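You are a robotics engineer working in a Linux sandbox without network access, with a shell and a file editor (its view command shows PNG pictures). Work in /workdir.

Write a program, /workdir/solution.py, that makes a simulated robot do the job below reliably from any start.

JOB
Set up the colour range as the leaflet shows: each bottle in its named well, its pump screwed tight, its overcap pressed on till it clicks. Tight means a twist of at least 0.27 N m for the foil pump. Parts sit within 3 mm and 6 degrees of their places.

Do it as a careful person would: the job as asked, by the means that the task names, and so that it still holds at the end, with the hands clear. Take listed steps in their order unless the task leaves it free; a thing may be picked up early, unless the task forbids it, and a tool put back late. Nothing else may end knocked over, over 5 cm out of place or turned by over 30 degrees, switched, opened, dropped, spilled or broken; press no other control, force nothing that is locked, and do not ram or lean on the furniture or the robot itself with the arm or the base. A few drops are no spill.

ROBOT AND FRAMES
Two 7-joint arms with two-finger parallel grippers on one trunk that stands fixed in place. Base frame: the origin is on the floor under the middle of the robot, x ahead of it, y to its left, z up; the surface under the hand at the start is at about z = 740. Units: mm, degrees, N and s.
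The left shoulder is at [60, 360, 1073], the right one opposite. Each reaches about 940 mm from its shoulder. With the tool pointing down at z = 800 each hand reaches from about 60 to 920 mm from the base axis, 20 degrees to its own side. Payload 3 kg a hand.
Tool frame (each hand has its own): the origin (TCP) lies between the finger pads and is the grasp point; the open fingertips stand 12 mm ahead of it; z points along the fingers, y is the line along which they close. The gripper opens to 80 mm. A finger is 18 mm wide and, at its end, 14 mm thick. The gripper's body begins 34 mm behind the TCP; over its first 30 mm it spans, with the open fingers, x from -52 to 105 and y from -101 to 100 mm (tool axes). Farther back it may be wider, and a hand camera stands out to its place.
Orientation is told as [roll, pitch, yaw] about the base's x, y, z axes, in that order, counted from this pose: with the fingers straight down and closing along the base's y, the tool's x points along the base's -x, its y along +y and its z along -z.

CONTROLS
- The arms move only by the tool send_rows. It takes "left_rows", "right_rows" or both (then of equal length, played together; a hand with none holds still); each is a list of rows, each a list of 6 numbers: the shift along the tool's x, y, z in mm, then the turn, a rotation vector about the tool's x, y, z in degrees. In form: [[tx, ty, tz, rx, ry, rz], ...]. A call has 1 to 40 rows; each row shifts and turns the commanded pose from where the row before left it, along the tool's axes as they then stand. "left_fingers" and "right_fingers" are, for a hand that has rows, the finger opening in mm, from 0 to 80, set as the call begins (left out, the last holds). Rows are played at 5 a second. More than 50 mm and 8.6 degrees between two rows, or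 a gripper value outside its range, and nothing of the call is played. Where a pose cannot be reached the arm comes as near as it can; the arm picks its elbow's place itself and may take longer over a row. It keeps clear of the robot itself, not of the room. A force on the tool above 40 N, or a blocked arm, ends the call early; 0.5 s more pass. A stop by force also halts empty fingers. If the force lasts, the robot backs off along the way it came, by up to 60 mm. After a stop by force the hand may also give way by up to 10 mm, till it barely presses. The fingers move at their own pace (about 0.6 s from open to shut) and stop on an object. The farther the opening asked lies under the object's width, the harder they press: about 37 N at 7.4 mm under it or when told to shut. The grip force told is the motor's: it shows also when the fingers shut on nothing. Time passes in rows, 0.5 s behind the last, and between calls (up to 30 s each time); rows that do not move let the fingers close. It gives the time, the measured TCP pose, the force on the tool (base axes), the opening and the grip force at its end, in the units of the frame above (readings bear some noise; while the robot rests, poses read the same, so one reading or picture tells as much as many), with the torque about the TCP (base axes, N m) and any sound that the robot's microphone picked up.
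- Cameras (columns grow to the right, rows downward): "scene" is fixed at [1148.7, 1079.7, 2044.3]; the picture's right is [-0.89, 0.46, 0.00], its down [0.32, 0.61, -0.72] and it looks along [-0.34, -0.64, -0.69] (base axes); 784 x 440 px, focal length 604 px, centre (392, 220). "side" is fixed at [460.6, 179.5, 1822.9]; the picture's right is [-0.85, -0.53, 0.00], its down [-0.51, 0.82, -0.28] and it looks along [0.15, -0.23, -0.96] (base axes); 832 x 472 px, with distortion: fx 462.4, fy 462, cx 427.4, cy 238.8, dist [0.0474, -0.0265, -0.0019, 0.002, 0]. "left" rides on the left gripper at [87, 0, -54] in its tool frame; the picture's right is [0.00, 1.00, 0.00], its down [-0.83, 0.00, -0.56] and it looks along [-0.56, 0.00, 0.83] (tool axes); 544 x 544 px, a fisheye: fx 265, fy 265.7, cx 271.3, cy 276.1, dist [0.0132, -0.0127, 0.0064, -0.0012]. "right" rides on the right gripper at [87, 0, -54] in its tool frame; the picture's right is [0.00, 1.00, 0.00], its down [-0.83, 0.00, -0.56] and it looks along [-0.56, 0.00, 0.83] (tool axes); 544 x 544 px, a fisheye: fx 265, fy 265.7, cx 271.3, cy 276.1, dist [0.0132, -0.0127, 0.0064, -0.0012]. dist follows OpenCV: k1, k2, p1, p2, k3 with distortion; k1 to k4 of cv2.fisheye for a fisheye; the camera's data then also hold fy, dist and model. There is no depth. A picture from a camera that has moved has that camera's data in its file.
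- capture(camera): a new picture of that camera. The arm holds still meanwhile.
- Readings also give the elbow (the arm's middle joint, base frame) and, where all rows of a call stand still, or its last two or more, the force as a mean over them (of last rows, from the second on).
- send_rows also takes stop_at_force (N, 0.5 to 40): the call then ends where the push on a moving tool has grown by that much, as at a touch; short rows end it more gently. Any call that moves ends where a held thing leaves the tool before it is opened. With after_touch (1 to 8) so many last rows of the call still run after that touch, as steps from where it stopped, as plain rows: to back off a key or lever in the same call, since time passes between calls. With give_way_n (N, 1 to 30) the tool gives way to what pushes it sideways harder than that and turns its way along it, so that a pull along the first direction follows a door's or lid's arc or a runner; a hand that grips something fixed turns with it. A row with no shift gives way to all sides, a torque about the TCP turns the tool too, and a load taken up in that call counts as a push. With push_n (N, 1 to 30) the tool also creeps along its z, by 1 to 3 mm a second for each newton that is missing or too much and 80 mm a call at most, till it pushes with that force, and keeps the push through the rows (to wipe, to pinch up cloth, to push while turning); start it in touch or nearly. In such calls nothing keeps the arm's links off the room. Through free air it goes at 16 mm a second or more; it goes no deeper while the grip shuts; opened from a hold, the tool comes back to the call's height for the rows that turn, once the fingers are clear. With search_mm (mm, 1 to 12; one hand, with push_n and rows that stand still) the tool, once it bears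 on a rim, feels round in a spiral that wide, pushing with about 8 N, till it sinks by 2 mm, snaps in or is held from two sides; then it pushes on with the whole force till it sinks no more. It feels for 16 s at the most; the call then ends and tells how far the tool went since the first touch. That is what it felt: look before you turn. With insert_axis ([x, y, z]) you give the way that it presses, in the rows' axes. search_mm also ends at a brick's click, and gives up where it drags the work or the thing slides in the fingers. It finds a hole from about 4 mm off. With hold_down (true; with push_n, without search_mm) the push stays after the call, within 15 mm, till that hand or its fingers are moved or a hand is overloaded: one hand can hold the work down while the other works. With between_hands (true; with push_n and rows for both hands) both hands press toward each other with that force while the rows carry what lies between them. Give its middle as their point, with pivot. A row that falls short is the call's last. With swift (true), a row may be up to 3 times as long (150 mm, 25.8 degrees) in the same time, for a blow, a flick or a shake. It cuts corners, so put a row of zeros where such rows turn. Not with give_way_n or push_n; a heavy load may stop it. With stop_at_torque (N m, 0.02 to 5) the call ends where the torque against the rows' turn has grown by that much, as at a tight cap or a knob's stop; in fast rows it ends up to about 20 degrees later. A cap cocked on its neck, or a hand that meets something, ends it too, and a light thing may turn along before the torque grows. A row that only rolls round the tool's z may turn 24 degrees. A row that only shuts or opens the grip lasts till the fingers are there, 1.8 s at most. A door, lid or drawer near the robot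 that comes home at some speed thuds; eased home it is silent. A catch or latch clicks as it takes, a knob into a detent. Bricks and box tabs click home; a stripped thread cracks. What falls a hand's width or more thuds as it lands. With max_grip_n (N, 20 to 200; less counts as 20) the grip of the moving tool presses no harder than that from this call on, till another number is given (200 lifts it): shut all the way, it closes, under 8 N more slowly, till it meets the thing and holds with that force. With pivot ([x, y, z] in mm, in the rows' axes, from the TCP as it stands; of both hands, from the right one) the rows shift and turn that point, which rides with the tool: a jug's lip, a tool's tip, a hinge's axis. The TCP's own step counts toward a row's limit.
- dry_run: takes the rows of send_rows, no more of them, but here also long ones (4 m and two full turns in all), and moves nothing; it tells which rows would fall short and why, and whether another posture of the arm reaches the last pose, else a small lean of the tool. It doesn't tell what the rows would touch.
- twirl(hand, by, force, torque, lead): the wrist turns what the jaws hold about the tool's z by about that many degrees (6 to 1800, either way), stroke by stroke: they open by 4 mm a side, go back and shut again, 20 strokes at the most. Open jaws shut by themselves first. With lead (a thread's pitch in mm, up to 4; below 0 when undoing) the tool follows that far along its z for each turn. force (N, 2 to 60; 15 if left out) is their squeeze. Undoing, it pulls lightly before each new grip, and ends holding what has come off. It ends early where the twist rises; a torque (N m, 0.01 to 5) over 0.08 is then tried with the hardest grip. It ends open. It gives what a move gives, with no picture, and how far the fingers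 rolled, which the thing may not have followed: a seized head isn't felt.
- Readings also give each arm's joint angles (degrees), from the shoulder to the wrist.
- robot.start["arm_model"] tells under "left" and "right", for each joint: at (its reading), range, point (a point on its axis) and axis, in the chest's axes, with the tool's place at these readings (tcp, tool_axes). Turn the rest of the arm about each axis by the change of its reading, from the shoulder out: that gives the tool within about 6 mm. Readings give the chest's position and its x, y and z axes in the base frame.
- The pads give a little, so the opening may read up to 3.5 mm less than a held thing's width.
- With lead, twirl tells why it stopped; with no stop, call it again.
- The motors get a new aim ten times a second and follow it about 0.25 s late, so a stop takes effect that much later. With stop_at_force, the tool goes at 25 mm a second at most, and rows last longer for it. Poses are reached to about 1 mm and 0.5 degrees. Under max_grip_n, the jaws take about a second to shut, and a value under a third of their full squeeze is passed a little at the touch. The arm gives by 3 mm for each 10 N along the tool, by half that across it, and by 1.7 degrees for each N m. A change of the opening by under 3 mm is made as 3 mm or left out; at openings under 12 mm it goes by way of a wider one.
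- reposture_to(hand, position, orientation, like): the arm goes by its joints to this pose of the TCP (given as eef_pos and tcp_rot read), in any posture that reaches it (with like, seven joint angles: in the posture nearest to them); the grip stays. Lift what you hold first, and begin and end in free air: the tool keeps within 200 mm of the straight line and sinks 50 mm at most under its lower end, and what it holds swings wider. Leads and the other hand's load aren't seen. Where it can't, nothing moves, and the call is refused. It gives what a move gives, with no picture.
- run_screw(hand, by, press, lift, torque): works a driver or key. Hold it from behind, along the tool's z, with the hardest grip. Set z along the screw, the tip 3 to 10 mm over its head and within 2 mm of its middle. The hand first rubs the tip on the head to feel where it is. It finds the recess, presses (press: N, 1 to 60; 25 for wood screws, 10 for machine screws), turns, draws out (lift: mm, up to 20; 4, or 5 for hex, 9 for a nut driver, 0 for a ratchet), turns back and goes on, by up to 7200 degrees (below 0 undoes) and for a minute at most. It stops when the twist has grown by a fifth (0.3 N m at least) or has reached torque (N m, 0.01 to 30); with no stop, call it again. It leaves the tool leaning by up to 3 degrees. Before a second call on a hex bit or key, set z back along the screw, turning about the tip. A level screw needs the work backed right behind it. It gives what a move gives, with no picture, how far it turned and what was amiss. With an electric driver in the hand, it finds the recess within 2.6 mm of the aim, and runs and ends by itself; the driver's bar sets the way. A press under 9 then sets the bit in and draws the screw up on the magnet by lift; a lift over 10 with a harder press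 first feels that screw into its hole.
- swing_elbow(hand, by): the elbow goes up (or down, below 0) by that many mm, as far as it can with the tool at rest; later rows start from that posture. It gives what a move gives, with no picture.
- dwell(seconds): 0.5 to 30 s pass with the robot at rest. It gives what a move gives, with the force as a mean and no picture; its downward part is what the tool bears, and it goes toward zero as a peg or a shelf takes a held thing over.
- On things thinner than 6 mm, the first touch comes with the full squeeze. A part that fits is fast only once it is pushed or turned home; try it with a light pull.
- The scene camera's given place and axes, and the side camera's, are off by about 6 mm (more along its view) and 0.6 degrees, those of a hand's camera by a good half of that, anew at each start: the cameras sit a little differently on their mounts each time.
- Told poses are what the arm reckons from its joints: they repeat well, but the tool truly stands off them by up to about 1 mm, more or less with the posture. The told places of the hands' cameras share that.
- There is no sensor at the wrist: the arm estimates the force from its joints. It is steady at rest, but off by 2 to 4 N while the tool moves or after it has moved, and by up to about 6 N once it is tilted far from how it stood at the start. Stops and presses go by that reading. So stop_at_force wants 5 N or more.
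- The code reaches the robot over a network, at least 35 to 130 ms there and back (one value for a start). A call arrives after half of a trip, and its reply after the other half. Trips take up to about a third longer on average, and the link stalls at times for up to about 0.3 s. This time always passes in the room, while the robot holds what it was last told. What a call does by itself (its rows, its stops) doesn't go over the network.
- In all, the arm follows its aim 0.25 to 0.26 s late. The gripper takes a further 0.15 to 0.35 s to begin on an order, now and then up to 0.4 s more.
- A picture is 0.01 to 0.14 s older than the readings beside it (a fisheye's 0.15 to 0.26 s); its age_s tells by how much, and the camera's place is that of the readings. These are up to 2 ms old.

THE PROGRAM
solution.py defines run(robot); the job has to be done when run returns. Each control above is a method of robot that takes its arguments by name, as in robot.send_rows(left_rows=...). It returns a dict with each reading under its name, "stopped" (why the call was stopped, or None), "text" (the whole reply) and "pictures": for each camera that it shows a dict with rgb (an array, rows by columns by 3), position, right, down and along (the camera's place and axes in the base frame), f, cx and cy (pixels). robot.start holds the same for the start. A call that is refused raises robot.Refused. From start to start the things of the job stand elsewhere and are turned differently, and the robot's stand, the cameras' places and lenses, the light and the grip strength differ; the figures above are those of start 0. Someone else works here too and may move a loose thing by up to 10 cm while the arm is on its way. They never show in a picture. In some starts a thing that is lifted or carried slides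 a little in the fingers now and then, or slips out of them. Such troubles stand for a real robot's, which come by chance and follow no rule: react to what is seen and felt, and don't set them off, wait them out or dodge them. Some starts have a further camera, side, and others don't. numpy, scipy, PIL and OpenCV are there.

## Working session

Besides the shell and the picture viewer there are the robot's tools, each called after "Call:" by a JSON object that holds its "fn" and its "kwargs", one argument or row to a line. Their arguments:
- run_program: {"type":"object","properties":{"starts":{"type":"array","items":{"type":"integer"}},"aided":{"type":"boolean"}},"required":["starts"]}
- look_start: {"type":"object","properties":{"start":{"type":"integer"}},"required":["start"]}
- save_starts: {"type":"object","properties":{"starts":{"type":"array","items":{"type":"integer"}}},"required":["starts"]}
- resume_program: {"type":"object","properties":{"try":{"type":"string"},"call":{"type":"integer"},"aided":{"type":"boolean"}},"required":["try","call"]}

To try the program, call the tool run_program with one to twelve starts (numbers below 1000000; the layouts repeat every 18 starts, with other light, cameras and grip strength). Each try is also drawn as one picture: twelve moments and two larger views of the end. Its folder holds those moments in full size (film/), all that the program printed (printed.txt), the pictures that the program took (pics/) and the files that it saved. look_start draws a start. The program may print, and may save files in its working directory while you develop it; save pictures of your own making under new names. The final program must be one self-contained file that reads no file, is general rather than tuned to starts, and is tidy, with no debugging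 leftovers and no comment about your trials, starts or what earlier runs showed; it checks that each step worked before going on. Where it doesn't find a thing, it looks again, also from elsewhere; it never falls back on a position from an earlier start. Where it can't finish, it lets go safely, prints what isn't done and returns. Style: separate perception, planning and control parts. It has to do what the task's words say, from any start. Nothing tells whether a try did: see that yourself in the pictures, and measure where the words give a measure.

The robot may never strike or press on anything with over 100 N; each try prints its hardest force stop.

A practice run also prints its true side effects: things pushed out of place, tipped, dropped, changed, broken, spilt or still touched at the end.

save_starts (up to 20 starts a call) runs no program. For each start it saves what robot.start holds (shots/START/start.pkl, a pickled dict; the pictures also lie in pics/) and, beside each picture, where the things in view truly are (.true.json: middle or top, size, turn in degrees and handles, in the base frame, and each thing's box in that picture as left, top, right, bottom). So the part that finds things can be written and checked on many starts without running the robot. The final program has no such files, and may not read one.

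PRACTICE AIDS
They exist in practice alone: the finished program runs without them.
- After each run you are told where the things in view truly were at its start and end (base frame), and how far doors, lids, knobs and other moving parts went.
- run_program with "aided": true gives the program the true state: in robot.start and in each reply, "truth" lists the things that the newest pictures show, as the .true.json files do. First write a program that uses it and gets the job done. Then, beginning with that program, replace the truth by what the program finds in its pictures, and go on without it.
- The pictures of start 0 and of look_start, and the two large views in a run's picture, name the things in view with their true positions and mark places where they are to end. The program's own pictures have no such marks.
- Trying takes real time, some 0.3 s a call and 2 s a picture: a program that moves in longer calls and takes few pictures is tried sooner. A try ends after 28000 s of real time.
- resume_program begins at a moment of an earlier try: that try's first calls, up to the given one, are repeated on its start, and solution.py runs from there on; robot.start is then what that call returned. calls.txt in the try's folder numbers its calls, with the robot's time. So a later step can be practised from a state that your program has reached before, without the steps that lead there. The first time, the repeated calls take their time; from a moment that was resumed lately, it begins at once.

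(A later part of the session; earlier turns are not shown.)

```bash
cd /workdir && cat src/c1_plan.py src/c2_grips.py
```

```text
# ======================================================================================
# Planning: the arm's kinematics, clearances, and the choice of grips, viewpoints and routes
# ======================================================================================

class Chain:
    """Kinematics of one arm, for many postures at once. Joint angles are in radians."""
    EASY = np.radians([5.0, -5.0, 0.0, 125.0, 0.0, 60.0, -45.0])
    MARGIN = math.radians(8)
    LEAST_BEND = math.radians(34)

    def __init__(self, start, side):
        model = start["arm_model"][side]
        chest = Pose(np.array(start["chest position"], float), np.array(start["chest axes"], float).T)
        self.zero = np.radians(model["at"])
        self.low, self.high = np.radians(model["range"]).T + [[self.MARGIN], [-self.MARGIN]]
        self.low[3] = max(self.low[3], self.LEAST_BEND)
        self.points = chest.outer(model["point"])
        self.axes = unit(np.array(model["axis"]) @ chest.R.T)
        self.skews = np.cross(np.eye(3), self.axes[:, None])
        self.tool = Pose(chest.outer(model["tcp"]),
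                         Rotation.from_matrix(chest.R @ np.array(model["tool_axes"]).T).as_matrix())
        self.roll = np.sign(self.axes[6] @ self.tool.R[:, 2]) * np.radians(np.eye(7)[6])    # of one degree, clockwise

    def room(self, q):
        """How many degrees the tool can still roll counterclockwise, and how many clockwise."""
        return np.sort((np.array([self.low[6], self.high[6]]) - q[6]) / self.roll[6]) * [-1, 1]

    def forward(self, q):
        """The tool's poses, and a point on each joint's axis with that axis."""
        R, shift = np.tile(np.eye(3), (len(q), 1, 1)), np.zeros((len(q), 3))
        points, axes = np.empty((len(q), 7, 3)), np.empty((len(q), 7, 3))
        for i, skew in enumerate(self.skews):
            points[:, i], axes[:, i] = R @ self.points[i] + shift, R @ self.axes[i]
            angle = (q[:, i] - self.zero[i])[:, None, None]
            R = R @ (np.eye(3) + np.sin(angle) * skew + (1 - np.cos(angle)) * (skew @ skew))
            shift = points[:, i] - R @ self.points[i]
        return Pose(R @ self.tool.p + shift, R @ self.tool.R), points, axes

    def solve(self, poses, seed=None):
        """Joint angles for the poses, near the seed if there is one, and which poses are reached."""
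        q = np.array(np.broadcast_to(self.EASY if seed is None else seed, (len(poses.p), 7)))
        if seed is None:
            q = self._descend(poses, q, 16, free=True)[0]
        q, miss = self._descend(poses, q, 16, free=False)
        return q, miss < 1.0

    def _descend(self, poses, q, steps, free):
        """Damped least squares. Left free, the last joint wraps round and the elbow seeks its ease."""
        lever = 300.0
        middle = (self.low[6] + self.high[6]) / 2
        for _ in range(steps):
            tool, points, axes = self.forward(q)
            twist = Rotation.from_matrix(poses.R @ tool.R.transpose(0, 2, 1)).as_rotvec()
            error = np.concatenate([(poses.p - tool.p) / lever, twist], 1)
            miss = np.linalg.norm(error, axis=1) * lever
            if miss.max() < 0.05:
                break
            columns = np.concatenate([np.cross(axes, tool.p[:, None] - points) / lever, axes], 2)
            jacobian = columns.transpose(0, 2, 1)
            ease = (self.EASY - q) * [0, 0, 0.2, 0, 0.03, 0, 0] * free
            rest = error[..., None] - jacobian @ ease[..., None]
            step = (columns @ np.linalg.solve(jacobian @ columns + 1e-3 * np.eye(6), rest))[..., 0] + ease
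            q = q + step * np.minimum(1, 0.5 / (np.abs(step).max(1, keepdims=True) + 1e-9))
            if free:
                q[:, 6] = (q[:, 6] - middle + math.pi) % math.tau + middle - math.pi
                q[:, :6] = np.clip(q[:, :6], self.low[:6], self.high[:6])
            else:
                q = np.clip(q, self.low, self.high)
        return q, miss

    def strain(self, q):
        """How awkward each posture is: near a joint's stop, or with the wrist almost straight."""
        room = np.degrees(np.minimum(q - self.low, self.high - q))
        degrees = np.degrees(q)
        return ((np.clip(25 - room, 0, None) / 10) ** 2).sum(1) + \
            (np.clip(np.abs(degrees[:, 2]) - 35, 0, None) / 20) ** 2 + \
            (np.clip(np.abs(degrees[:, 4]) - 80, 0, None) / 20) ** 2 + \
            (np.clip(np.abs(degrees[:, 5] - 85) - 62, 0, None) / 8) ** 2

    def limb_points(self, q):
        """Points along the middle of the forearm and the wrist."""
        points = self.forward(q)[1]
        share = np.linspace(0, 1, 8)[:, None]
        return np.concatenate([points[:, 3:4] * (1 - share) + points[:, 5:6] * share, points[:, 6:7]], 1)


class Margin(NamedTuple):
    beside: float
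    above: float
    above_ground: float


TIGHT, NEAR, WIDE = Margin(2, 1, 1), Margin(6, 3, 1), Margin(14, 5, 1)
RESTING, ROOMY, LIMB = Margin(32, 20, 1), Margin(32, 28, 45), Margin(70, 62, 62)
TRAVEL = Margin(32, 25, 165)    # high enough to pass over a bottle wherever it may have been put


class Relief:
    """Height maps of everything on the table, each grown by a margin."""
    CELL, CORNER, SIZE = 2.0, np.array([-200.0, -1000.0]), (1000, 800)

    def __init__(self, world, parts):
        self.table = world.station.p[2] + TABLE.top
        self.mat = world.station.outer(MAT.corners)
        hulls = world.fixed_hulls() + [hull for part in parts for hull in part.hulls()]
        self.hulls = sorted(hulls, key=lambda hull: hull[:, 2].max())
        self.maps = {}

    def _draw(self, margin):
        heights = np.full(self.SIZE, self.table + margin.above_ground, np.float32)
        layers = [(self.mat, margin.above_ground)] + [(hull, margin.above) for hull in self.hulls]
        for hull, above in sorted(layers, key=lambda layer: layer[0][:, 2].max() + layer[1]):
            grown = (hull[:, None] + margin.beside * heading(np.arange(0, 360, 22.5))).reshape(-1, 3)
            cells = np.round((grown[:, :2] - self.CORNER) / self.CELL).astype(np.int32)
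            cv2.fillConvexPoly(heights, cv2.convexHull(cells), float(hull[:, 2].max() + above))
        return heights

    def gap(self, points, margin):
        """How high each set of points stands over the relief; below 0 it is in the way."""
        if margin not in self.maps:
            self.maps[margin] = self._draw(margin)
        cells = np.rint((points[..., :2] - self.CORNER) / self.CELL).astype(np.intp)
        heights = self.maps[margin][np.clip(cells[..., 1], 0, self.SIZE[0] - 1),
                                    np.clip(cells[..., 0], 0, self.SIZE[1] - 1)]
        return (points[..., 2] - heights).min(-1)


def hand_points(opening, load=None):
    """Points all over the hand and what it holds, in the tool's frame."""
    clouds = []
    for block in finger_blocks(opening) + HAND_BLOCKS:
        spacing = 13 if block[2][1] > -100 else 26
        points = grid(*(np.linspace(a, b, math.ceil((b - a) / spacing) + 1) for a, b in block))
        low, high = np.array(block).T
        clouds.append(points[((points == low) | (points == high)).any(1)])
    if load is not None:
        for a, b, *radii in load.shape.sections:
            along = np.linspace(a, b, math.ceil((b - a) / 20) + 1)
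            clouds.append(load.rings(along, np.full(len(along), max(radii)), 8).reshape(-1, 3))
    return np.concatenate(clouds)


class Stop(NamedTuple):
    """A pose for one hand, the posture that reaches it, and how much speaks against it."""
    side: str
    pose: Pose
    q: np.ndarray
    cost: float


class Wish(NamedTuple):
    """A point to look at, and where the camera should be as seen from it."""
    target: np.ndarray
    azimuth: float
    elevation: float
    distance: float


class Planner:
    """Chooses poses that an arm reaches, and that the hand can come down to and leave upward."""
    PARK = {"left": (330.0, 470.0, 1190.0), "right": (330.0, -430.0, 1190.0)}

    def __init__(self, start):
        self.chains = {side: Chain(start, side) for side in SIDES}

    def rate(self, side, poses, relief, opening, rise=0.0):
        """The cost of each pose (infinite where it cannot be had) and its posture."""
        chain = self.chains[side]
        cost, q = np.full(len(poses.p), np.inf), np.zeros((len(poses.p), 7))
        points = poses.outer(hand_points(opening))
        free = np.flatnonzero(relief.gap(points, TIGHT) >= 0)
        if not len(free):
            return cost, q
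        poses, points = poses.at(free), points[free]
        q[free], reached = chain.solve(poses)
        lift = np.maximum(np.broadcast_to(rise, cost.shape)[free], -relief.gap(points, TRAVEL))
        raised, reached_above = chain.solve(poses.raised(lift), q[free])
        clear = relief.gap(chain.limb_points(q[free]), LIMB) >= 0
        crowding = 6.0 * (relief.gap(points, NEAR) < 0) + 1.5 * (relief.gap(points, WIDE) < 0)
        strain = np.maximum(chain.strain(q[free]), chain.strain(raised))
        cost[free] = np.where(reached & reached_above & clear, crowding + strain, np.inf)
        return cost, q

    def best(self, side, poses, relief, opening, now, extra=0.0, rise=0.0):
        """The best of the poses, or None; those near the posture that the arm has now are preferred."""
        cost, q = self.rate(side, poses, relief, opening, rise)
        cost = cost + extra + 0.5 * np.abs(q - now).max(1)
        index = int(cost.argmin())
        return Stop(side, poses.at(index), q[index], cost[index]) if np.isfinite(cost[index]) else None

    def parking(self, side):
        pose = Pose(np.array([self.PARK[side]]), frame(-UP, heading([180.0])))
        return Stop(side, pose.at(0), self.chains[side].solve(pose)[0][0], 0.0)

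    def upright(self, side, place, relief, opening, now):
        """The best upright pose at the place, or None."""
        poses = Pose(np.tile(place, (24, 1)), frame(-UP, heading(np.arange(24) * 15.0)))
        return self.best(side, poses, relief, opening, now)

    def wound_back(self, stop):
        """The same stop, with the wrist rolled counterclockwise as far as it goes."""
        chain = self.chains[stop.side]
        back = chain.room(stop.q)[0] - 10
        return stop._replace(pose=Pose(stop.pose.p, stop.pose.R @ turn(UP, -back)), q=stop.q - back * chain.roll)

    def elbow_up(self, side, pose, now):
        """If the elbow has strayed far to one side, the posture in which it is up again at the same pose."""
        seed = np.r_[now[0] + now[2], now[1], 0.0, now[3:]]
        (q,), (reached,) = self.chains[side].solve(Pose(pose.p[None], pose.R[None]), seed)
        return q if reached and abs(now[2]) - abs(q[2]) > math.radians(30) else None

    def swing(self, side, pose, now, pivot, relief, opening):
        """How far the hand can swing each way round an upright axis through the pivot."""
        chain, angles = self.chains[side], np.arange(-110.0, 111.0, 5.0)
        poses = Pose(pivot + turn(UP, angles) @ (pose.p - pivot), turn(UP, angles) @ pose.R)
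        q, reached = chain.solve(poses, now + np.outer(angles * pose.R[2, 2], chain.roll))
        free = reached & (np.abs(q - now)[:, :6].max(1) < 0.45) & (relief.gap(chain.limb_points(q), LIMB) >= 0) & \
            (relief.gap(poses.outer(hand_points(opening)), NEAR) >= 0)
        return (min(-5.0, angles[~free & (angles < 0)].max(initial=-115) + 5),
                max(5.0, angles[~free & (angles > 0)].min(initial=115) - 5))

    def viewpoint(self, side, relief, blinds, wish, now, load, opening):
        """A pose for the hand's camera as near to the wished one as can be, with none of the blinds in sight."""
        swing, climb, stretch, aim = grid((0, -25, 25, -50, 50, -90, 90, -135, 135, 180), (0, -12, 14, 28),
                                          (1, 1.25, 1.55, 2), (8, -10, 26)).T
        out, steep = heading(wish.azimuth + swing), np.minimum(wish.elevation + climb, 86)
        rays = np.cos(np.radians(steep))[:, None] * out + np.sin(np.radians(steep))[:, None] * UP
        eyes = wish.target + (wish.distance * stretch)[:, None] * rays
        R = frame(-UP, out) @ turn([0, 1, 0], steep - CAMERA_DIP - aim)
        poses = Pose(eyes - R @ CAMERA_AT, R)
        sight = wish.target + rays[:, None] * np.arange(25.0, 300.0, 6.0)[:, None]
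        extra = np.abs(swing) / 20 + np.abs(climb) / 12 + 4 * (stretch - 1) + np.abs(aim - 8) / 30 + \
            4.0 * (blinds.gap(sight, NEAR) < 0) + 3.0 * (blinds.gap(sight, WIDE) < 0)
        extra[relief.gap(poses.outer(hand_points(opening, load)), ROOMY) < 0] = np.inf
        wanted = np.argsort(extra)[:200]
        return self.best(side, poses.at(wanted), relief, opening, now, extra[wanted])

    def routes(self, start, q, stop, relief, body):
        """Ways from above the start to above the stop, clear of everything: the direct one first."""
        chain = self.chains[stop.side]
        ends = Pose(np.array([start.p, stop.pose.p]), np.array([start.R, stop.pose.R]))
        ends = ends.raised(np.maximum(0, -relief.gap(ends.outer(body), TRAVEL)))
        (first, last), _ = chain.solve(ends, np.array([q, stop.q]))
        halfway = (first + last) / 2
        drawn_in = np.r_[halfway[0], Chain.EASY[1:6], halfway[6]]
        for postures in ((first, last), (first, drawn_in, last)):
            legs = [np.linspace(a, b, math.ceil(np.degrees(np.abs(b - a)).max() / 2.5) + 2)
                    for a, b in itertools.pairwise(postures)]
            joints = np.concatenate(legs)
            path = chain.forward(joints)[0]
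            share = np.linspace(0, 1, len(joints))[:, None]
            path = path.shifted((ends.p[0] - path.p[0]) * (1 - share) + (ends.p[1] - path.p[-1]) * share)
            path.R[[0, -1]] = ends.R
            lack = np.maximum(-relief.gap(path.outer(body), TRAVEL), -relief.gap(chain.limb_points(joints), LIMB))
            lack = ndimage.maximum_filter1d(np.maximum(lack, 0), 3)
            lift = np.minimum(np.maximum.accumulate(lack), np.maximum.accumulate(lack[::-1])[::-1])
            path = path.raised(lift)
            if lift.max() < 250 and chain.solve(path, joints)[1].all():
                yield path


class Fit(NamedTuple):
    """How the fingers take a shape."""
    height: float       # of the tool over its foot, in an untilted grip
    lowest: float       # how near to its foot they may come
    width: float
    opening: float
    squeezes: tuple     # gently first, so that the part finds its place between them


FITS = {BOTTLE: Fit(118.0, 106.5, 22.4, 42.0, (20.0, 200.0)), PUMP: Fit(18.0, 4.5, 27.0, 41.0, (20.0, 200.0)),
        CAP: Fit(16.0, 4.5, 23.0, 37.0, (20.0,))}
BY_BODY = FITS[BOTTLE]._replace(width=36.4, opening=54.0, squeezes=(20.0,))
BY_ENDS = FITS[CAP]._replace(width=CAP.top)
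SPINS = np.arange(0.0, 360.0, 15.0)


class Grip(NamedTuple):
    """A way to hold a part: where it then is in the tool's frame, how the fingers take it, and what speaks against it."""
    held: Part
    fit: Fit
    cost: float


def grip_across(shape, tilt, along, fit, cost):
    """A grip across the axis, so far from the foot. Untilted, the hand comes from the top; tilted, it spares the ground."""
    sine, cosine = math.sin(math.radians(tilt)), math.cos(math.radians(tilt))
    ahead = max(0.0, FINGER_AHEAD * abs(sine) + FINGER_HALF * abs(cosine) + 2.5 - shape.radius) * (abs(tilt) >= 45)
    axis = np.array([sine, 0.0, -cosine])
    foot = ahead * np.array([np.sign(tilt) * cosine, 0.0, abs(sine)]) - along * axis
    return Grip(Part(shape, foot, axis), fit, cost + abs(tilt) / 60)


def usual_grip(shape, tilt):
    """A grip in which the part can be put together with the others."""
    fit, slant = FITS[shape], math.radians(abs(tilt))
    along = fit.lowest + FINGER_AHEAD * abs(math.cos(slant)) + FINGER_HALF * math.sin(slant) if tilt else fit.height
    return grip_across(shape, tilt, along if abs(tilt) <= 90 else shape.top - along, fit, 2.0 * (shape is PUMP and tilt != 0))


def both_ways(*tilts):
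    return [sign * tilt for tilt in tilts for sign in (1, -1)]


def grips_for(shape):
    """The usual grips, and those that only serve to get a part out of an awkward place."""
    grips = [usual_grip(shape, tilt) for tilt in [0] + both_ways(15, 30, 45, 52, 60, 68, 75, 90)]
    if shape is BOTTLE:
        grips += [grip_across(BOTTLE, tilt, 30.0, BY_BODY, 3.0) for tilt in both_ways(90, 105, 120)]
    if shape is CAP:
        grips += [usual_grip(CAP, tilt) for tilt in both_ways(105, 120, 135)]
        grips += [grip_across(CAP, tilt, along, FITS[CAP], 3.0) for tilt in both_ways(75, 105) for along in (7.0, 21.0)]
        grips += [Grip(Part(CAP, np.array([aside, -sign * CAP.top / 2, 6.5]), np.array([0.0, sign, 0.0])), BY_ENDS,
                       4.0 + abs(aside) / 3) for sign in (1, -1) for aside in (0.0, 5.0, -5.0)]
    return grips


def holding(helds, part):
    """The tool's poses in which each of the held parts coincides with the part: a full turn round its axis."""
    axes, feet = np.array([held.axis for held in helds]), np.array([held.foot for held in helds])
    R = frame(part.axis, across(part.axis)) @ turn(UP, SPINS) @ np.swapaxes(frame(axes, across(axes)), 1, 2)[:, None]
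    return Pose((part.foot - (R @ feet[:, None, :, None])[..., 0]).reshape(-1, 3), R.reshape(-1, 3, 3))


def aligned(pose, held, part):
    """The pose nearest to the given one in which the held part coincides with the part."""
    axis = pose.R @ held.axis
    R = turn(np.cross(axis, part.axis), angle_between(axis, part.axis)) @ pose.R
    return Pose(part.foot - R @ held.foot, R)


class Transfer(NamedTuple):
    """One hand takes a part in a grip and brings it to a goal."""
    part: Part
    goal: Part
    grip: Grip
    pick: Stop
    cost: float


def cheapest(choices):
    return min(filter(None, choices), key=lambda choice: choice.cost, default=None)


class Handling:
    """Plans how parts get from where they are to where they belong, if need be by way of a free spot on the mat."""
    SPOTS = grid(np.arange(-175, 70, 30), np.arange(-110, 380, 30), [0])

    def __init__(self, planner, world):
        self.planner, self.world = planner, world

    def _rate(self, side, grips, part, relief):
        """Poses, costs and postures, by grip and by spin, for having the part where it is."""
        poses = holding([grip.held for grip in grips], part)
        openings = np.repeat([grip.fit.opening for grip in grips], len(SPINS))
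        cost, q = np.full(len(poses.p), np.inf), np.zeros((len(poses.p), 7))
        rise = -relief.gap(np.vstack(part.hulls()), TRAVEL)
        for opening in set(openings):
            level = np.flatnonzero((openings == opening) & (np.abs(poses.R[:, 2, 1]) < 0.05))
            if len(level):
                cost[level], q[level] = self.planner.rate(side, poses.at(level), relief, opening, rise)
        return poses, cost.reshape(len(grips), -1), q.reshape(len(grips), -1, 7)

    def _grip_costs(self, side, part, relief):
        return self._rate(side, grips_for(part.shape), part, relief)[1].min(1)

    def pick_cost(self, part, relief):
        own = [grip.cost for grip in grips_for(part.shape)]
        return min((self._grip_costs(side, part, relief) + own).min() for side in SIDES)

    def transfer(self, part, goals, at_part, at_goal, penalties=itertools.repeat(0.0)):
        """The cheapest way for one hand to bring the part to one of the goals, or None."""
        choices = []
        for side in SIDES:
            grips = grips_for(part.shape)
            grips = list(itertools.compress(grips, np.isfinite(self._grip_costs(side, part, at_part))))
            if not grips:
                continue
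            own = np.array([grip.cost for grip in grips])
            poses, picks, q_pick = self._rate(side, grips, part, at_part)
            for goal, penalty in zip(goals, penalties):
                _, puts, q_put = self._rate(side, grips, goal, at_goal)
                cost = (picks + own[:, None])[:, :, None] + puts[:, None] + \
                    0.5 * np.abs(q_pick[:, :, None] - q_put[:, None]).max(-1)
                i, j, k = np.unravel_index(cost.argmin(), cost.shape)
                if np.isfinite(cost[i, j, k]):
                    pick = Stop(side, poses.at(i * len(SPINS) + j), q_pick[i, j], picks[i, j])
                    choices.append(Transfer(part, goal, grips[i], pick, cost[i, j, k] + penalty))
        return cheapest(choices)

    def put(self, side, held, goal, relief, now):
        """The best stop at which a hand has what it holds at the goal, or None."""
        poses, cost, q = self._rate(side, [Grip(held, FITS[held.shape], 0.0)], goal, relief)
        cost = cost[0] + 0.5 * np.abs(q[0] - now).max(1)
        index = int(cost.argmin())
        return Stop(side, poses.at(index), q[0, index], cost[index]) if np.isfinite(cost[index]) else None

    def free_spots(self, part, shun):
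        """A few spots of the mat, as far from the other parts and from each other as can be."""
        local = self.SPOTS[~PLINTH.holds(self.SPOTS, 55) & ~RACK.holds(self.SPOTS, 100)]
        spots = self.world.station.outer(local)
        room = np.minimum(130, 0.6 * part.distance(spots) + 30)
        free = np.ones(len(spots), bool)
        for other in self.world.parts + [well.finished()[0] for well in self.world.wells]:
            if other is not part:
                room = np.minimum(room, other.distance(spots) + 45 * (other.lying or other.shape is CAP))
                free &= other.distance(spots) > (170 if other in shun else other.shape.radius + 28)
        chosen = []
        for spot in spots[free][np.argsort((0.05 * np.abs(local[:, 1]) - room)[free], kind="stable")]:
            if len(chosen) < 6 and all(np.linalg.norm(spot - other) > 75 for other in chosen):
                chosen.append(spot)
        return chosen

    def rests(self, part, relief, shun=()):
        """Ways for the part to rest on the mat, clear of everything, or in the rack."""
        ways = [(False, 0)] * (part.shape is not PUMP and part.oriented)
        ways += [(True, angle) for angle in range(0, 360, 45)] * (part.shape is not BOTTLE or part.lying)
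        rests = []
        for spot, (lying, angle) in itertools.product(self.free_spots(part, shun), ways):
            rest = at_rest(self.world, part.shape, lying, [*spot[:2], angle])
            core = rest.point(np.linspace(rest.shape.bottom, rest.shape.top, 12)) + 2 * UP
            if relief.gap(core, RESTING) >= 0 and MAT.holds(self.world.station.inner(core), -15).all():
                rests.append(rest)
        return rests + [Part(PUMP, slot) for slot in self.world.free_slots() if part.shape is PUMP]

    def refuge(self, side, held, pose, now, relief):
        """The rest, upright if it can be, at which a hand best sets down what it holds."""
        rests = self.rests(held.carried_by(pose), relief)
        rests += [Part(CAP, rest.point(CAP.top), -UP) for rest in rests if rest.shape is CAP and not rest.lying]
        stops = [(self.put(side, held, rest, relief, now), rest) for rest in rests]
        costs = [(stop.cost + 8.0 * (1 - rest.axis[2]), index) for index, (stop, rest) in enumerate(stops) if stop]
        if not costs:
            raise Trouble(f"there is no free spot for the {held}")
        return stops[min(costs)[1]][1]

    def detour(self, part, goal, now, later, at_goal, shun=()):
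        """The first leg of a way to the goal by a free spot, with the cost of both legs; or None."""
        own = np.array([grip.cost for grip in grips_for(part.shape)])
        ends = {side: self._grip_costs(side, goal, at_goal) + own for side in SIDES}
        rests = self.rests(part, now, shun)
        onward = [min(40.0, *((self._grip_costs(side, rest, later) + ends[side]).min() for side in SIDES)) + 2.0 * rest.lying
                  for rest in rests]
        return self.transfer(part, rests, now, now, onward)
```

```bash
cd /workdir && cat src/d_control.py src/b2_parts.py src/b2b_contour.py
```

```text
# ======================================================================================
# Control: moving one hand, and feeling with it
# ======================================================================================

class Link:
    """The robot, its latest readings, and the snaps that it has heard."""

    def __init__(self, robot):
        self.robot = robot
        self.readings = robot.start
        self.snaps = 0

    def call(self, control, **arguments):
        try:
            self.readings = getattr(self.robot, control)(**arguments)
        except self.robot.Refused as refusal:
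            raise Trouble(f"{control} was refused: {refusal}") from refusal
        sounds = [line for line in self.readings["text"].splitlines() if line.startswith("heard")]
        self.snaps += any("snap" in line or "click" in line for line in sounds)
        return self.readings


def rows_through(places, turns):
    """One row for each step from pose to pose."""
    back = turns[:-1].inv()
    return np.c_[back.apply(np.diff(places, axis=0)), (back * turns[1:]).as_rotvec(degrees=True)].tolist()


def rows_along(path, step, sweep=7.5):
    """Rows that follow a path evenly, each at most so many mm and degrees long."""
    turns = Rotation.from_matrix(path.R)
    lengths = np.maximum(np.linalg.norm(np.diff(path.p, axis=0), axis=1) / step,
                         np.degrees((turns[:-1].inv() * turns[1:]).magnitude()) / sweep)
    marks = np.r_[0, np.cumsum(lengths + 1e-6)]
    even = np.linspace(0, marks[-1], math.ceil(marks[-1]) + 1)
    places = np.stack([np.interp(even, marks, column) for column in path.p.T], 1)
    return rows_through(places, Slerp(marks, turns)(even))


def line(start, end):
    return Pose(np.array([start.p, end.p]), np.array([start.R, end.R]))


class Hand:
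    """One arm with its gripper. It keeps count of its aim, the pose that the rows build on."""
    DOWNWARD = np.diag([-1.0, 1.0, -1.0])
    STILL = [0.0] * 6
    FAST, BRISK, CAREFUL, GENTLE = 32.0, 22.0, 12.0, 4.0    # mm a row
    TOUCH = 7.0
    STIFFNESS = 1.9     # N for each mm that the aim lies within something

    def __init__(self, link, side):
        self.link, self.side = link, side
        self.load = None    # what it holds, in the tool's frame
        self.aim = self.pose
        self.pressing = False

    def _reading(self, name):
        return self.link.readings[f"{self.side}_{name}"]

    @property
    def pose(self):
        R = Rotation.from_euler("xyz", self._reading("tcp_rot"), degrees=True).as_matrix() @ self.DOWNWARD
        return Pose(np.array(self._reading("eef_pos"), float), R)

    @property
    def joints(self):
        return np.radians(self._reading("joint angles"))

    @property
    def width(self):
        return self._reading("width")

    @property
    def push(self):
        """How hard the tool pushes downward."""
        return self._reading("ft_force")[2]

    @property
    def squeezing(self):
        return self._reading("grip_force") > 6 and self.width > 8

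    def play(self, rows, fingers=None, **options):
        """Plays rows and tells why they were stopped, if they were."""
        if fingers is not None:
            options[f"{self.side}_fingers"] = float(fingers)
        for first in range(0, len(rows), 40):
            some = rows[first:first + 40]
            stopped = self.link.call("send_rows", **{f"{self.side}_rows": some}, **options)["stopped"]
            self._move_aim(some, stopped)
            self.check_hold()
            if stopped:
                return stopped
        return None

    def _move_aim(self, rows, stopped):
        """The aim follows the rows. A stop sets it to the tool's pose, and in free air it drifts toward that."""
        (p, R), pose = self.aim, self.pose
        for row in rows:
            p, R = p + R @ row[:3], R @ Rotation.from_rotvec(row[3:], degrees=True).as_matrix()
        share = 1.0 if stopped else 0.0 if self.pressing else 0.3 if np.linalg.norm(pose.p - p) < 6 else 1.0
        self.aim = Pose(p + share * (pose.p - p), Slerp([0, 1], Rotation.from_matrix([R, pose.R]))(share).as_matrix())

    def check_hold(self):
        if self.load is not None and not self.squeezing:
            raise Trouble(f"the {self.load} slipped out of the {self.side} hand")

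    def rest(self, seconds=0.5):
        self.link.call("dwell", seconds=seconds)
        self.check_hold()

    def picture(self):
        """A picture of the hand's camera, taken at rest."""
        self.rest()
        return self.link.robot.capture(camera=self.side)["pictures"][self.side]

    def follow(self, path, step, fingers=None):
        """Goes along a path through free air."""
        stopped = self.play(rows_along(path, step), fingers)
        if stopped or np.linalg.norm(self.pose.p - path.p[-1]) > 8:
            raise Trouble(f"the {self.side} arm did not get through: {stopped}")

    def move(self, pose, step=CAREFUL, fingers=None):
        self.follow(line(self.aim, pose), step, fingers)

    def can_follow(self, path, last):
        keep = np.unique(np.linspace(0, len(path.p) - 1, 30).round().astype(int))
        rows = rows_through(np.vstack([self.aim.p, path.p[keep], last.p]),
                            Rotation.from_matrix([self.aim.R, *path.R[keep], last.R]))
        return "fall short" not in self.link.robot.dry_run(**{f"{self.side}_rows": rows})["text"]

    def travel(self, path, fingers=None):
        """Straight up to the path's start, and along it."""
        if path.p[0, 2] - self.aim.p[2] > 1:
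            self.move(path.at(0), self.BRISK)
        onward = Pose(np.vstack([self.aim.p, path.p[1:]]), np.vstack([self.aim.R[None], path.R[1:]]))
        self.follow(onward, self.FAST, fingers)

    def reposture(self, pose, q):
        angles = Rotation.from_matrix(pose.R @ self.DOWNWARD).as_euler("xyz", degrees=True)
        self.link.call("reposture_to", hand=self.side, position=pose.p.tolist(), orientation=angles.tolist(),
                       like=np.degrees(q).tolist())
        self.aim = self.pose
        self.check_hold()

    def shift(self, by, step=GENTLE, wait=0, **options):
        """Shifts the aim by a vector of the base frame, whatever the tool meets."""
        return self.play(rows_along(line(self.aim, self.aim.shifted(by)), step) + [self.STILL] * wait, **options)

    def sink(self, point):
        """Goes down to a point, or till it touches; tells how far above the point it stays."""
        self.pressing = True
        for _ in range(5):
            before = self.pose.p[2]
            stopped = self.shift(point - self.aim.p, 5.0, wait=1, stop_at_force=self.TOUCH)
            short = self.pose.p[2] - point[2]
            if not stopped or short < 4.5 or before - self.pose.p[2] < 1:
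                break
        self.ease()
        return short

    def ease(self):
        """Stops pressing."""
        lean = self.pose.p - self.aim.p
        if self.pressing and lean[2] > 1.5:
            self.shift(lean, 6.0)
        self.pressing = False

    def grasp(self, fit):
        """Closes the fingers, with each of the limits to their squeeze in turn; tells whether they hold what they should."""
        for limit in fit.squeezes:
            self.play([self.STILL] * 4, fingers=0, max_grip_n=limit)
            if not -3.5 < self.width - fit.width < 5:
                return False
        return self.width - fit.width < 2

    def open(self, opening):
        self.load = None
        self.play([self.STILL] * 4, fingers=opening)

    def bear_down(self, spot, push, lowest):
        """Presses downward till the force reads that much, and keeps the tool over the spot meanwhile."""
        self.pressing = True
        for _ in range(7):
            lack, aside = push - self.push, (spot - self.pose.p) * [1, 1, 0]
            if -3 < lack < 1.5 and np.linalg.norm(aside) < 1.8:
                return
            if self.pose.p[2] < lowest or self.pose.p[2] - self.aim.p[2] > 32:
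                raise Trouble(f"the {self.side} hand finds nothing firm to press on")
            self.shift(0.8 * aside - np.clip(lack / self.STIFFNESS, -4, 9) * UP, wait=1)

    def roll(self, angle, step, lead=0.0, **options):
        """Rolls the tool clockwise round its own axis, and advances it by the lead for each turn."""
        count = math.ceil(abs(angle) / step)
        return self.play([[0, 0, lead * angle / count / 360, 0, 0, angle / count]] * count, **options)

    def rub(self, pivot, swing, radius):
        """Presses lightly and spirals outward, swinging to and fro round the pivot so that friction drags nothing along.

        Tells how far the tool sank meanwhile.
        """
        height, (low, high) = self.pose.p[2], swing
        self.pressing = True
        self.shift((height - 3.2 - self.aim.p[2]) * UP)
        upright = angle_between(self.aim.R[:, 2], -UP) < 2
        travelled = np.arange(41) * (18.0 if upright else 8.0) + high - 2 * low
        R = turn(-self.aim.R[:, 2] if upright else UP, low + np.abs(travelled % (2 * (high - low)) - (high - low)))
        out = radius * np.sqrt(np.linspace(0, 1, 41))
        places = pivot + R @ (self.aim.p - pivot) + out[:, None] * heading(out / radius * 950)
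        self.play(rows_through(places, Rotation.from_matrix(R @ self.aim.R)))
        self.ease()
        return height - self.pose.p[2]


# Circles on each shape that show as edges: place along the axis, radius, and the way its face looks (0: any).
RIMS = {"bottle": ((0.5, 18.2, -1), (125, 10.8, 0)),
        "pump": ((0, 13.5, -1), (21, 13.2, 1), (44, 7.8, 1)),
        "overcap": ((0, 11.4, 0), (28, 11.2, 0))}
MEDIUM, SOFT = 1.1, 1.7     # how much the pictures are blurred, in pixels


def outline(shape, feet, axes, eye, spacing):
    """The edges that the shape shows to the eye at each of many poses: points, tangents and weights."""
    feet, axes = feet[:, None], axes[:, None]
    depth = dot(feet - eye, axes)
    offset = feet - eye - depth[..., None] * axes
    away, distance = unit(offset), np.linalg.norm(offset, axis=-1) + 1e-6
    sideways = np.cross(axes, away)
    pieces = []
    for a, b, ra, rb in shape.sections:
        count = max(1, round((b - a) / spacing * (0.4 if ra < 3 else 1)))
        share = (np.arange(count) + 0.5) / count
        along, radius, slope = a + share * (b - a), ra + share * (rb - ra), (rb - ra) / (b - a)
        cosine = (slope * (depth + along) - radius) / distance
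        sine = np.sqrt(np.clip(1 - cosine ** 2, 0, 1))
        weight = np.minimum(1, 3 * sine) * np.minimum(1, 1.5 * distance / np.hypot(distance, depth + along))
        for sign in (1, -1):
            out = np.clip(cosine, -1, 1)[..., None] * away + sign * sine[..., None] * sideways
            pieces.append((feet + along[:, None] * axes + radius[:, None] * out, axes + slope * out, weight))
    for along, radius, facing in RIMS.get(shape.name, ()):
        count = max(6, round(math.tau * radius / spacing))
        angle = (np.arange(count) + 0.5) * math.tau / count
        out = np.cos(angle)[:, None] * away + np.sin(angle)[:, None] * sideways
        wall_shows = distance * np.cos(angle) + radius < 0
        face_shows = (facing or along - shape.top / 2) * (depth + along) < 0
        weight = np.where(wall_shows != face_shows, 1.0, 0.4 * (face_shows | (facing == 0)))
        pieces.append((feet + along * axes + radius * out, np.cross(axes, out), weight))
    return [np.concatenate(piece, 1) for piece in zip(*pieces)]


def supports(shape, feet, axes, views, spacing=5.0, blur=SOFT):
    """For each pose and each point of the outline: how well the views bear it out, and how much they weigh."""
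    axes = np.broadcast_to(axes, feet.shape)
    middles = feet + axes * shape.top / 2
    count = outline(shape, feet[:1], axes[:1], np.zeros(3), spacing)[2].shape[1]
    total, weight = np.zeros((len(feet), count)), np.full((len(feet), count), 0.3)
    for view in views:
        distance = np.linalg.norm(middles - view.pose.p, axis=1)
        near = np.flatnonzero(distance < 470)
        near = near[view.sees(view.project(middles[near]))]
        if len(near):
            points, tangents, weights = outline(shape, feet[near], axes[near], view.pose.p, spacing)
            support, seen = view.support(points, tangents, blur)
            weights = weights * seen * np.minimum(300 / distance[near, None], 3) ** 2
            total[near] += weights * np.maximum(support, -0.15)
            weight[near] += weights
    return total / weight, weight


def evidence(*arguments, **options):
    """How well the views bear out a shape at each pose, from about 0 to 1."""
    support, weight = supports(*arguments, **options)
    return (support * weight).sum(1) / weight.sum(1)


def climb(score, start, spans, rounds=4, count=5):
    """The best point of ever finer grids round the start, and its score."""
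    best, spans = np.array(start, float), np.array(spans, float)
    for _ in range(rounds):
        points = best + grid(*(np.linspace(-span, span, count if span else 1) for span in spans))
        scores = score(points)
        best, spans = points[scores.argmax()], spans * 0.55
    return best, scores.max()


def resting(world, shape, lying, places):
    """Feet and axes of parts at rest; each row of places is the middle's x and y, and the axis's bearing.

    A lying part bridges the ground's steps: it bears on one point before its point of balance and on one behind it.
    """
    middles = np.c_[places[:, :2], np.zeros(len(places))]
    if not lying:
        return middles + world.ground(middles)[:, None] * UP, np.tile(UP, (len(places), 1))
    axes, balance = heading(places[:, 2]), np.mean(shape.widest[:2])
    along, radius = np.vstack([np.linspace((a + 2, ra), (b - 2, rb), 2 + 4 * (b - a > 50)) for a, b, ra, rb in shape.sections]).T
    heights = world.ground(middles[:, None] + (along[:, None] - shape.top / 2) * axes[:, None]) + radius
    rear, front = np.nonzero((along[:, None] < balance) & (along > balance))
    slopes = (heights[:, front] - heights[:, rear]) / (along[front] - along[rear])
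    levels = heights[:, rear] + slopes * (balance - along[rear])
    slope, level = (values[np.arange(len(places)), levels.argmax(1), None] for values in (slopes, levels))
    tilted = unit(axes + slope * UP)
    return middles + (balance - shape.top / 2) * axes + level * UP - balance * tilted, tilted


def at_rest(world, shape, lying, place):
    (foot,), (axis,) = resting(world, shape, lying, np.array([place], float))
    return Part(shape, foot, axis)


def peaks(scores, size, count):
    """Indices of the highest local maxima."""
    tops = np.argwhere(scores == ndimage.maximum_filter(scores, size))
    return tops[np.argsort(-scores[tuple(tops.T)])[:count]]


def candidates(world, shape, lying, views, area):
    """Rough places (x, y, bearing) within an area of the station where the views suggest such a part."""
    cell = 3.5
    xs, ys = np.arange(area.x0, area.x1, cell), np.arange(area.y0, area.y1, cell)
    local = grid(xs, ys, [0])
    spots = world.station.outer(local)
    free = TABLE.holds(local) & ~WALLS[0].holds(local, 35) & ~RACK.holds(local) & ~world.under_leaflet(spots)
    for part in world.parts:
        free &= part.distance(spots) > part.shape.radius
    if not lying:
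        scores = np.zeros(len(spots))
        scores[free] = evidence(shape, *resting(world, shape, False, spots[free]), views, shape.top / 5, SOFT)
        return spots.reshape(len(xs), len(ys), 3)[tuple(peaks(scores.reshape(len(xs), -1), 9, 14).T)]
    # A lying part shows as two parallel edges: score thin slices of its longest section, then add them up along it.
    a, b, radius, _ = max(shape.sections, key=lambda section: section[1] - section[0])
    piece = Shape("slice", ((-1, 1, radius, radius),))
    middles = spots[free] * [1, 1, 0] + (world.ground(spots[free]) + shape.radius)[:, None] * UP
    bearings = np.arange(0, 180, 7.5 if b - a > 50 else 15)
    maps, sides = [], np.zeros((len(spots), 2), np.float32)
    for angle in bearings:
        sides[free] = supports(piece, middles, heading(angle) @ world.station.R.T, views, blur=SOFT)[0]
        steps = np.linspace(-0.45, 0.45, 21)[:, None] * (b - a) / cell * heading(angle)[:2]
        kernel = np.histogram2d(*steps.T, bins=[np.arange(-15.5, 16)] * 2)[0] / len(steps)
        maps.append(cv2.filter2D(sides.reshape(len(xs), len(ys), 2), -1, kernel).min(-1))
    k, i, j = peaks(np.array(maps), (3, 5, 5), 400).T
    flips, slides = grid((0, 180), np.linspace(-0.3, 0.3, 9) * (b - a) + (shape.top - a - b) / 2).T
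    angles = bearings[k, None] + flips + bearing(world.station.R[:, 0])
    places = np.dstack([(spots[i * len(ys) + j, None] + heading(angles) * slides[:, None])[..., :2], angles])
    scores = evidence(shape, *resting(world, shape, True, places.reshape(-1, 3)), views, 9, SOFT).reshape(len(k), -1)
    places, chosen = places[np.arange(len(k)), scores.argmax(1)], []
    for place in places[np.argsort(-scores.max(1))]:
        if sum(np.linalg.norm(place[:2] - other[:2]) < 15 for other in chosen) < 2:
            chosen.append(place)
    return chosen[:24]


def find_parts(world, shape, lying, views, area):
    """The tracings of parts, not yet known, that the views suggest to lie or to stand in the area."""
    def score(places):
        return evidence(shape, *resting(world, shape, lying, places), views, 9, SOFT)

    places = [climb(score, place, [5, 5, (25 if shape is CAP else 7) * lying], 3)[0]
              for place in candidates(world, shape, lying, views, area)]
    found = [refit(at_rest(world, shape, lying, place), views, 3.0, world.parts) for place in places]
    return [tracing for tracing in found if not any(map(tracing.part.overlaps, world.parts))]


# The exact profile of each shape, as corners (place along the axis, radius) from its foot to its top.
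PROFILES = {
    BOTTLE: np.array([(0, 0), (0, 14.5), (0.9, 16.7), (2.4, 17.8), (4.5, 18.2), (95, 18.2), (99, 17.6), (102, 16),
                      (104.5, 13.6), (106, 10.8), (125, 10.8), (125, 8.8), (124, 8.8)]),
    PUMP: np.array([(-102, 0), (-102, 1.9), (0, 1.9), (0, 13.3), (20, 13.3), (20, 9.7), (29.5, 9.7), (29.5, 7.7),
                    (44.5, 7.7), (44.5, 0)]),
    CAP: np.array([(1, 10.3), (0, 10.3), (0, 11.4), (28, 11.4), (28, 0)])}


def hides(part, points, eye):
    """Whether the part's body lies between each point and the eye."""
    sight = points[:, None] + unit(eye - points)[:, None] * np.geomspace(1.5, 250, 34)[:, None] - part.foot
    along = sight @ part.axis
    profile = PROFILES[part.shape][1:-2] if part.shape is BOTTLE else PROFILES[part.shape][1 + (part.shape is CAP):-1]
    radius = np.interp(along, *profile.T, left=0, right=0)
    return (np.linalg.norm(sight - along[..., None] * part.axis, axis=-1) < radius - 0.3).any(1)


def contour(part, eye, spacing):
    """The edges that the part shows to the eye: points, the short step along the edge at each, and weights."""
    profile = PROFILES[part.shape]
    axes = frame(part.axis, eye - part.foot + 1e-3 * across(part.axis))
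    distance, _, height = (eye - part.foot) @ axes
    spans = np.diff(profile, axis=0)
    normals = unit(spans[:, ::-1] * [-1, 1])    # along the axis, and away from it

    def facing(face, along, radius, cosine):
        return normals[face, 0] * (height - along) + normals[face, 1] * (distance * cosine - radius)

    def place(along, radius, angle):
        return np.stack([radius * np.cos(angle), radius * np.sin(angle), along + 0 * angle], -1)

    pieces = []
    for face, span in enumerate(spans):
        along, radius = profile[face]
        if face:
            count = math.ceil(math.tau * radius / spacing)
            angle = (np.arange(count) + 0.5) * math.tau / count
            fronts = sum(facing(f, along, radius, np.cos(angle)) > 0 for f in (face - 1, face))
            crease = 0.5 * (normals[face - 1] @ normals[face] < 0.3)
            weight = np.choose(fronts, [crease * (part.shape is CAP), 1.0, crease])
            pieces.append((place(along, radius, angle), place(0, math.tau * radius / count, angle + math.pi / 2), weight))
        cosine = -facing(face, along, radius, 0) / (normals[face, 1] * distance + 1e-9)
        if abs(cosine) < 1:
            count = math.ceil(np.linalg.norm(span) / spacing)
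            along, radius = (profile[face] + span * (np.arange(count)[:, None] + 0.5) / count).T
            for angle in np.outer([1, -1], np.full(count, math.acos(cosine))):
                pieces.append((place(along, radius, angle), place(*span / count, angle), np.ones(count)))
    points, steps, weights = (np.concatenate(piece) for piece in zip(*pieces))
    points, steps = points @ axes.T + part.foot, steps @ axes.T
    shown = (weights > 0) & ((part.shape is CAP) | ~hides(part, points, eye))
    return points[shown], steps[shown], weights[shown]


class Tracing:
    """A part's contour in some views, to score small moves of it. Other parts hide it, and so does a floor."""

    def __init__(self, part, views, others=(), floor=-np.inf):
        self.part, self.traces = part, []
        for view in views:
            distance = np.linalg.norm(part.middle - view.pose.p)
            if distance > 470:
                continue
            points, steps, weights = contour(part, view.pose.p, max(1.5, distance / 90))
            pixels = view.project(points)
            shown = view.sees(pixels) & (points[:, 2] > floor)
            for other in [*others, *view.loads]:
                if other is not part and angle_between(other.middle - view.pose.p, part.middle - view.pose.p) < 40:
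                    shown &= ~hides(other, points, view.pose.p)
            weights = weights * np.linalg.norm(view.project(points + steps) - pixels, axis=1) * min(1, 200 / distance)
            if shown.sum() > 10:
                self.traces.append((view, points[shown], unit(steps[shown]), weights[shown]))
        self.weights = np.concatenate([[30.0]] + [trace[3] for trace in self.traces])

    def _supports(self, moves, blur):
        supports = [view.support(moves.outer(points), tangents @ np.swapaxes(moves.R, 1, 2), blur)[0]
                    for view, points, tangents, _ in self.traces]
        return np.concatenate([np.zeros((len(moves.p), 1))] + supports, 1).clip(-0.15)

    def score(self, moves, blur):
        """How well the views bear the contour out after each of the rigid moves, from about 0 to 1."""
        return self._supports(moves, blur) @ self.weights / self.weights.sum()

    def _weaker(self, chosen):
        """The mean support along the weaker part of the chosen edges."""
        support = self._supports(Pose(np.zeros((1, 3)), np.eye(3)[None]), MEDIUM)[0]
        support, weights = support[np.r_[True, chosen]], self.weights[np.r_[True, chosen]]
        weights[0] *= max(0.5, np.mean(np.r_[True, chosen]))
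        order = np.argsort(support)
        weaker = order[np.cumsum(weights[order]) - weights[order] < 0.7 * weights.sum()]
        return np.average(support[weaker], weights=weights[weaker])

    @cached_property
    def certainty(self):
        """How well the views bear out a part that is known, from about 0 to 1; a stray edge or two cannot fake it."""
        return self._weaker(np.ones(len(self.weights) - 1, bool))

    @cached_property
    def proof(self):
        """The same for a part that is sought: its sides and its ends both have to show."""
        tangents = np.vstack([np.zeros((0, 3))] + [trace[2] for trace in self.traces])
        sides = np.abs(tangents @ self.part.axis) > 0.9
        return math.sqrt(max(self._weaker(sides), 0) * max(self._weaker(~sides), 0))


def distinct(tracings):
    """The tracings, the best proved first, without those that overlap a better one."""
    kept = []
    for tracing in sorted(tracings, key=lambda tracing: -tracing.proof):
        if not any(tracing.part.overlaps(other.part) for other in kept):
            kept.append(tracing)
    return kept


def moves_about(pivot, shifts, axis, angles):
    R = turn(axis, angles)
    return Pose(pivot + shifts - R @ pivot, R)


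def refit(part, views, reach, others=(), floor=-np.inf):
    """The part's tracing once it is shifted at its own height, and swung if it lies, to where the views show it."""
    others = [other for other in others if other is not part]
    swing = min(16, reach * (3 if part.shape is CAP else 1)) * part.lying
    for blur, spans, count in ((SOFT, [reach, reach, swing], 9 if reach > 3 else 5), (MEDIUM, [1.2, 1.2, swing / 4], 5)):
        tracing = Tracing(part, views, others, floor)

        def moves(x):
            return moves_about(part.middle, x * [1, 1, 0], UP, x[:, 2])

        best, _ = climb(lambda x: tracing.score(moves(x), blur), [0, 0, 0], spans, 2, count)
        part = part.carried_by(moves(best[None]).at(0))
    return Tracing(part, views, others, floor)


def refit_stack(well, views, others, floor):
    """How far what stands in a well is to be shifted, as the views show it; and then the certainty of its top part."""
    tracings = [Tracing(part, views, others, floor) for part in well.parts]
    shares = np.array([tracing.weights.sum() for tracing in tracings])

    def score(shifts, blur):
        moves = moves_about(well.floor, shifts, UP, np.zeros(len(shifts)))
        astray = np.linalg.norm(well.parts[0].foot + shifts - well.floor, axis=1) - WELL_PLAY
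        return shares @ [tracing.score(moves, blur) for tracing in tracings] / shares.sum() - \
            0.005 * dot(shifts, shifts) - np.maximum(astray, 0)

    shift, _ = climb(lambda shifts: score(shifts, SOFT), [0, 0, 0], [3.5, 3.5, 0], 1, 9)
    shift, _ = climb(lambda shifts: score(shifts, MEDIUM), shift, [1, 1, 0], 3)
    top = well.parts[-1]
    rest = [other for other in others if other is not top]
    return shift, Tracing(replace(top, foot=top.foot + shift), views, rest, floor).certainty


def refit_held(held, views):
    """A held part, slid and swung between the fingers to where the views show it; and the certainty gained by that.

    It is taken to slide downward rather than sideways.
    """
    closing = np.array([0.0, 1.0, 0.0])
    down = unit(-views[-1].tool.R[2] * [1, 0, 1])
    views = [view.from_tool() for view in views]
    before = Tracing(held, views).certainty

    def moves(x):
        return moves_about(np.zeros(3), x[:, :2] @ [down, np.cross(closing, down)], closing, x[:, 2])

    for blur, spans, count in ((SOFT, [13, 9, 16], 19), (MEDIUM, [1.5, 1, 1.5], 5)):
        tracing = Tracing(held, views)
        best, _ = climb(lambda x: tracing.score(moves(x), blur) - np.abs(x) @ [0.003, 0.025, 0.006], [0, 0, 0], spans, 2, count)
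        held = held.carried_by(moves(best[None]).at(0))
    return held, Tracing(held, views).certainty - before
```

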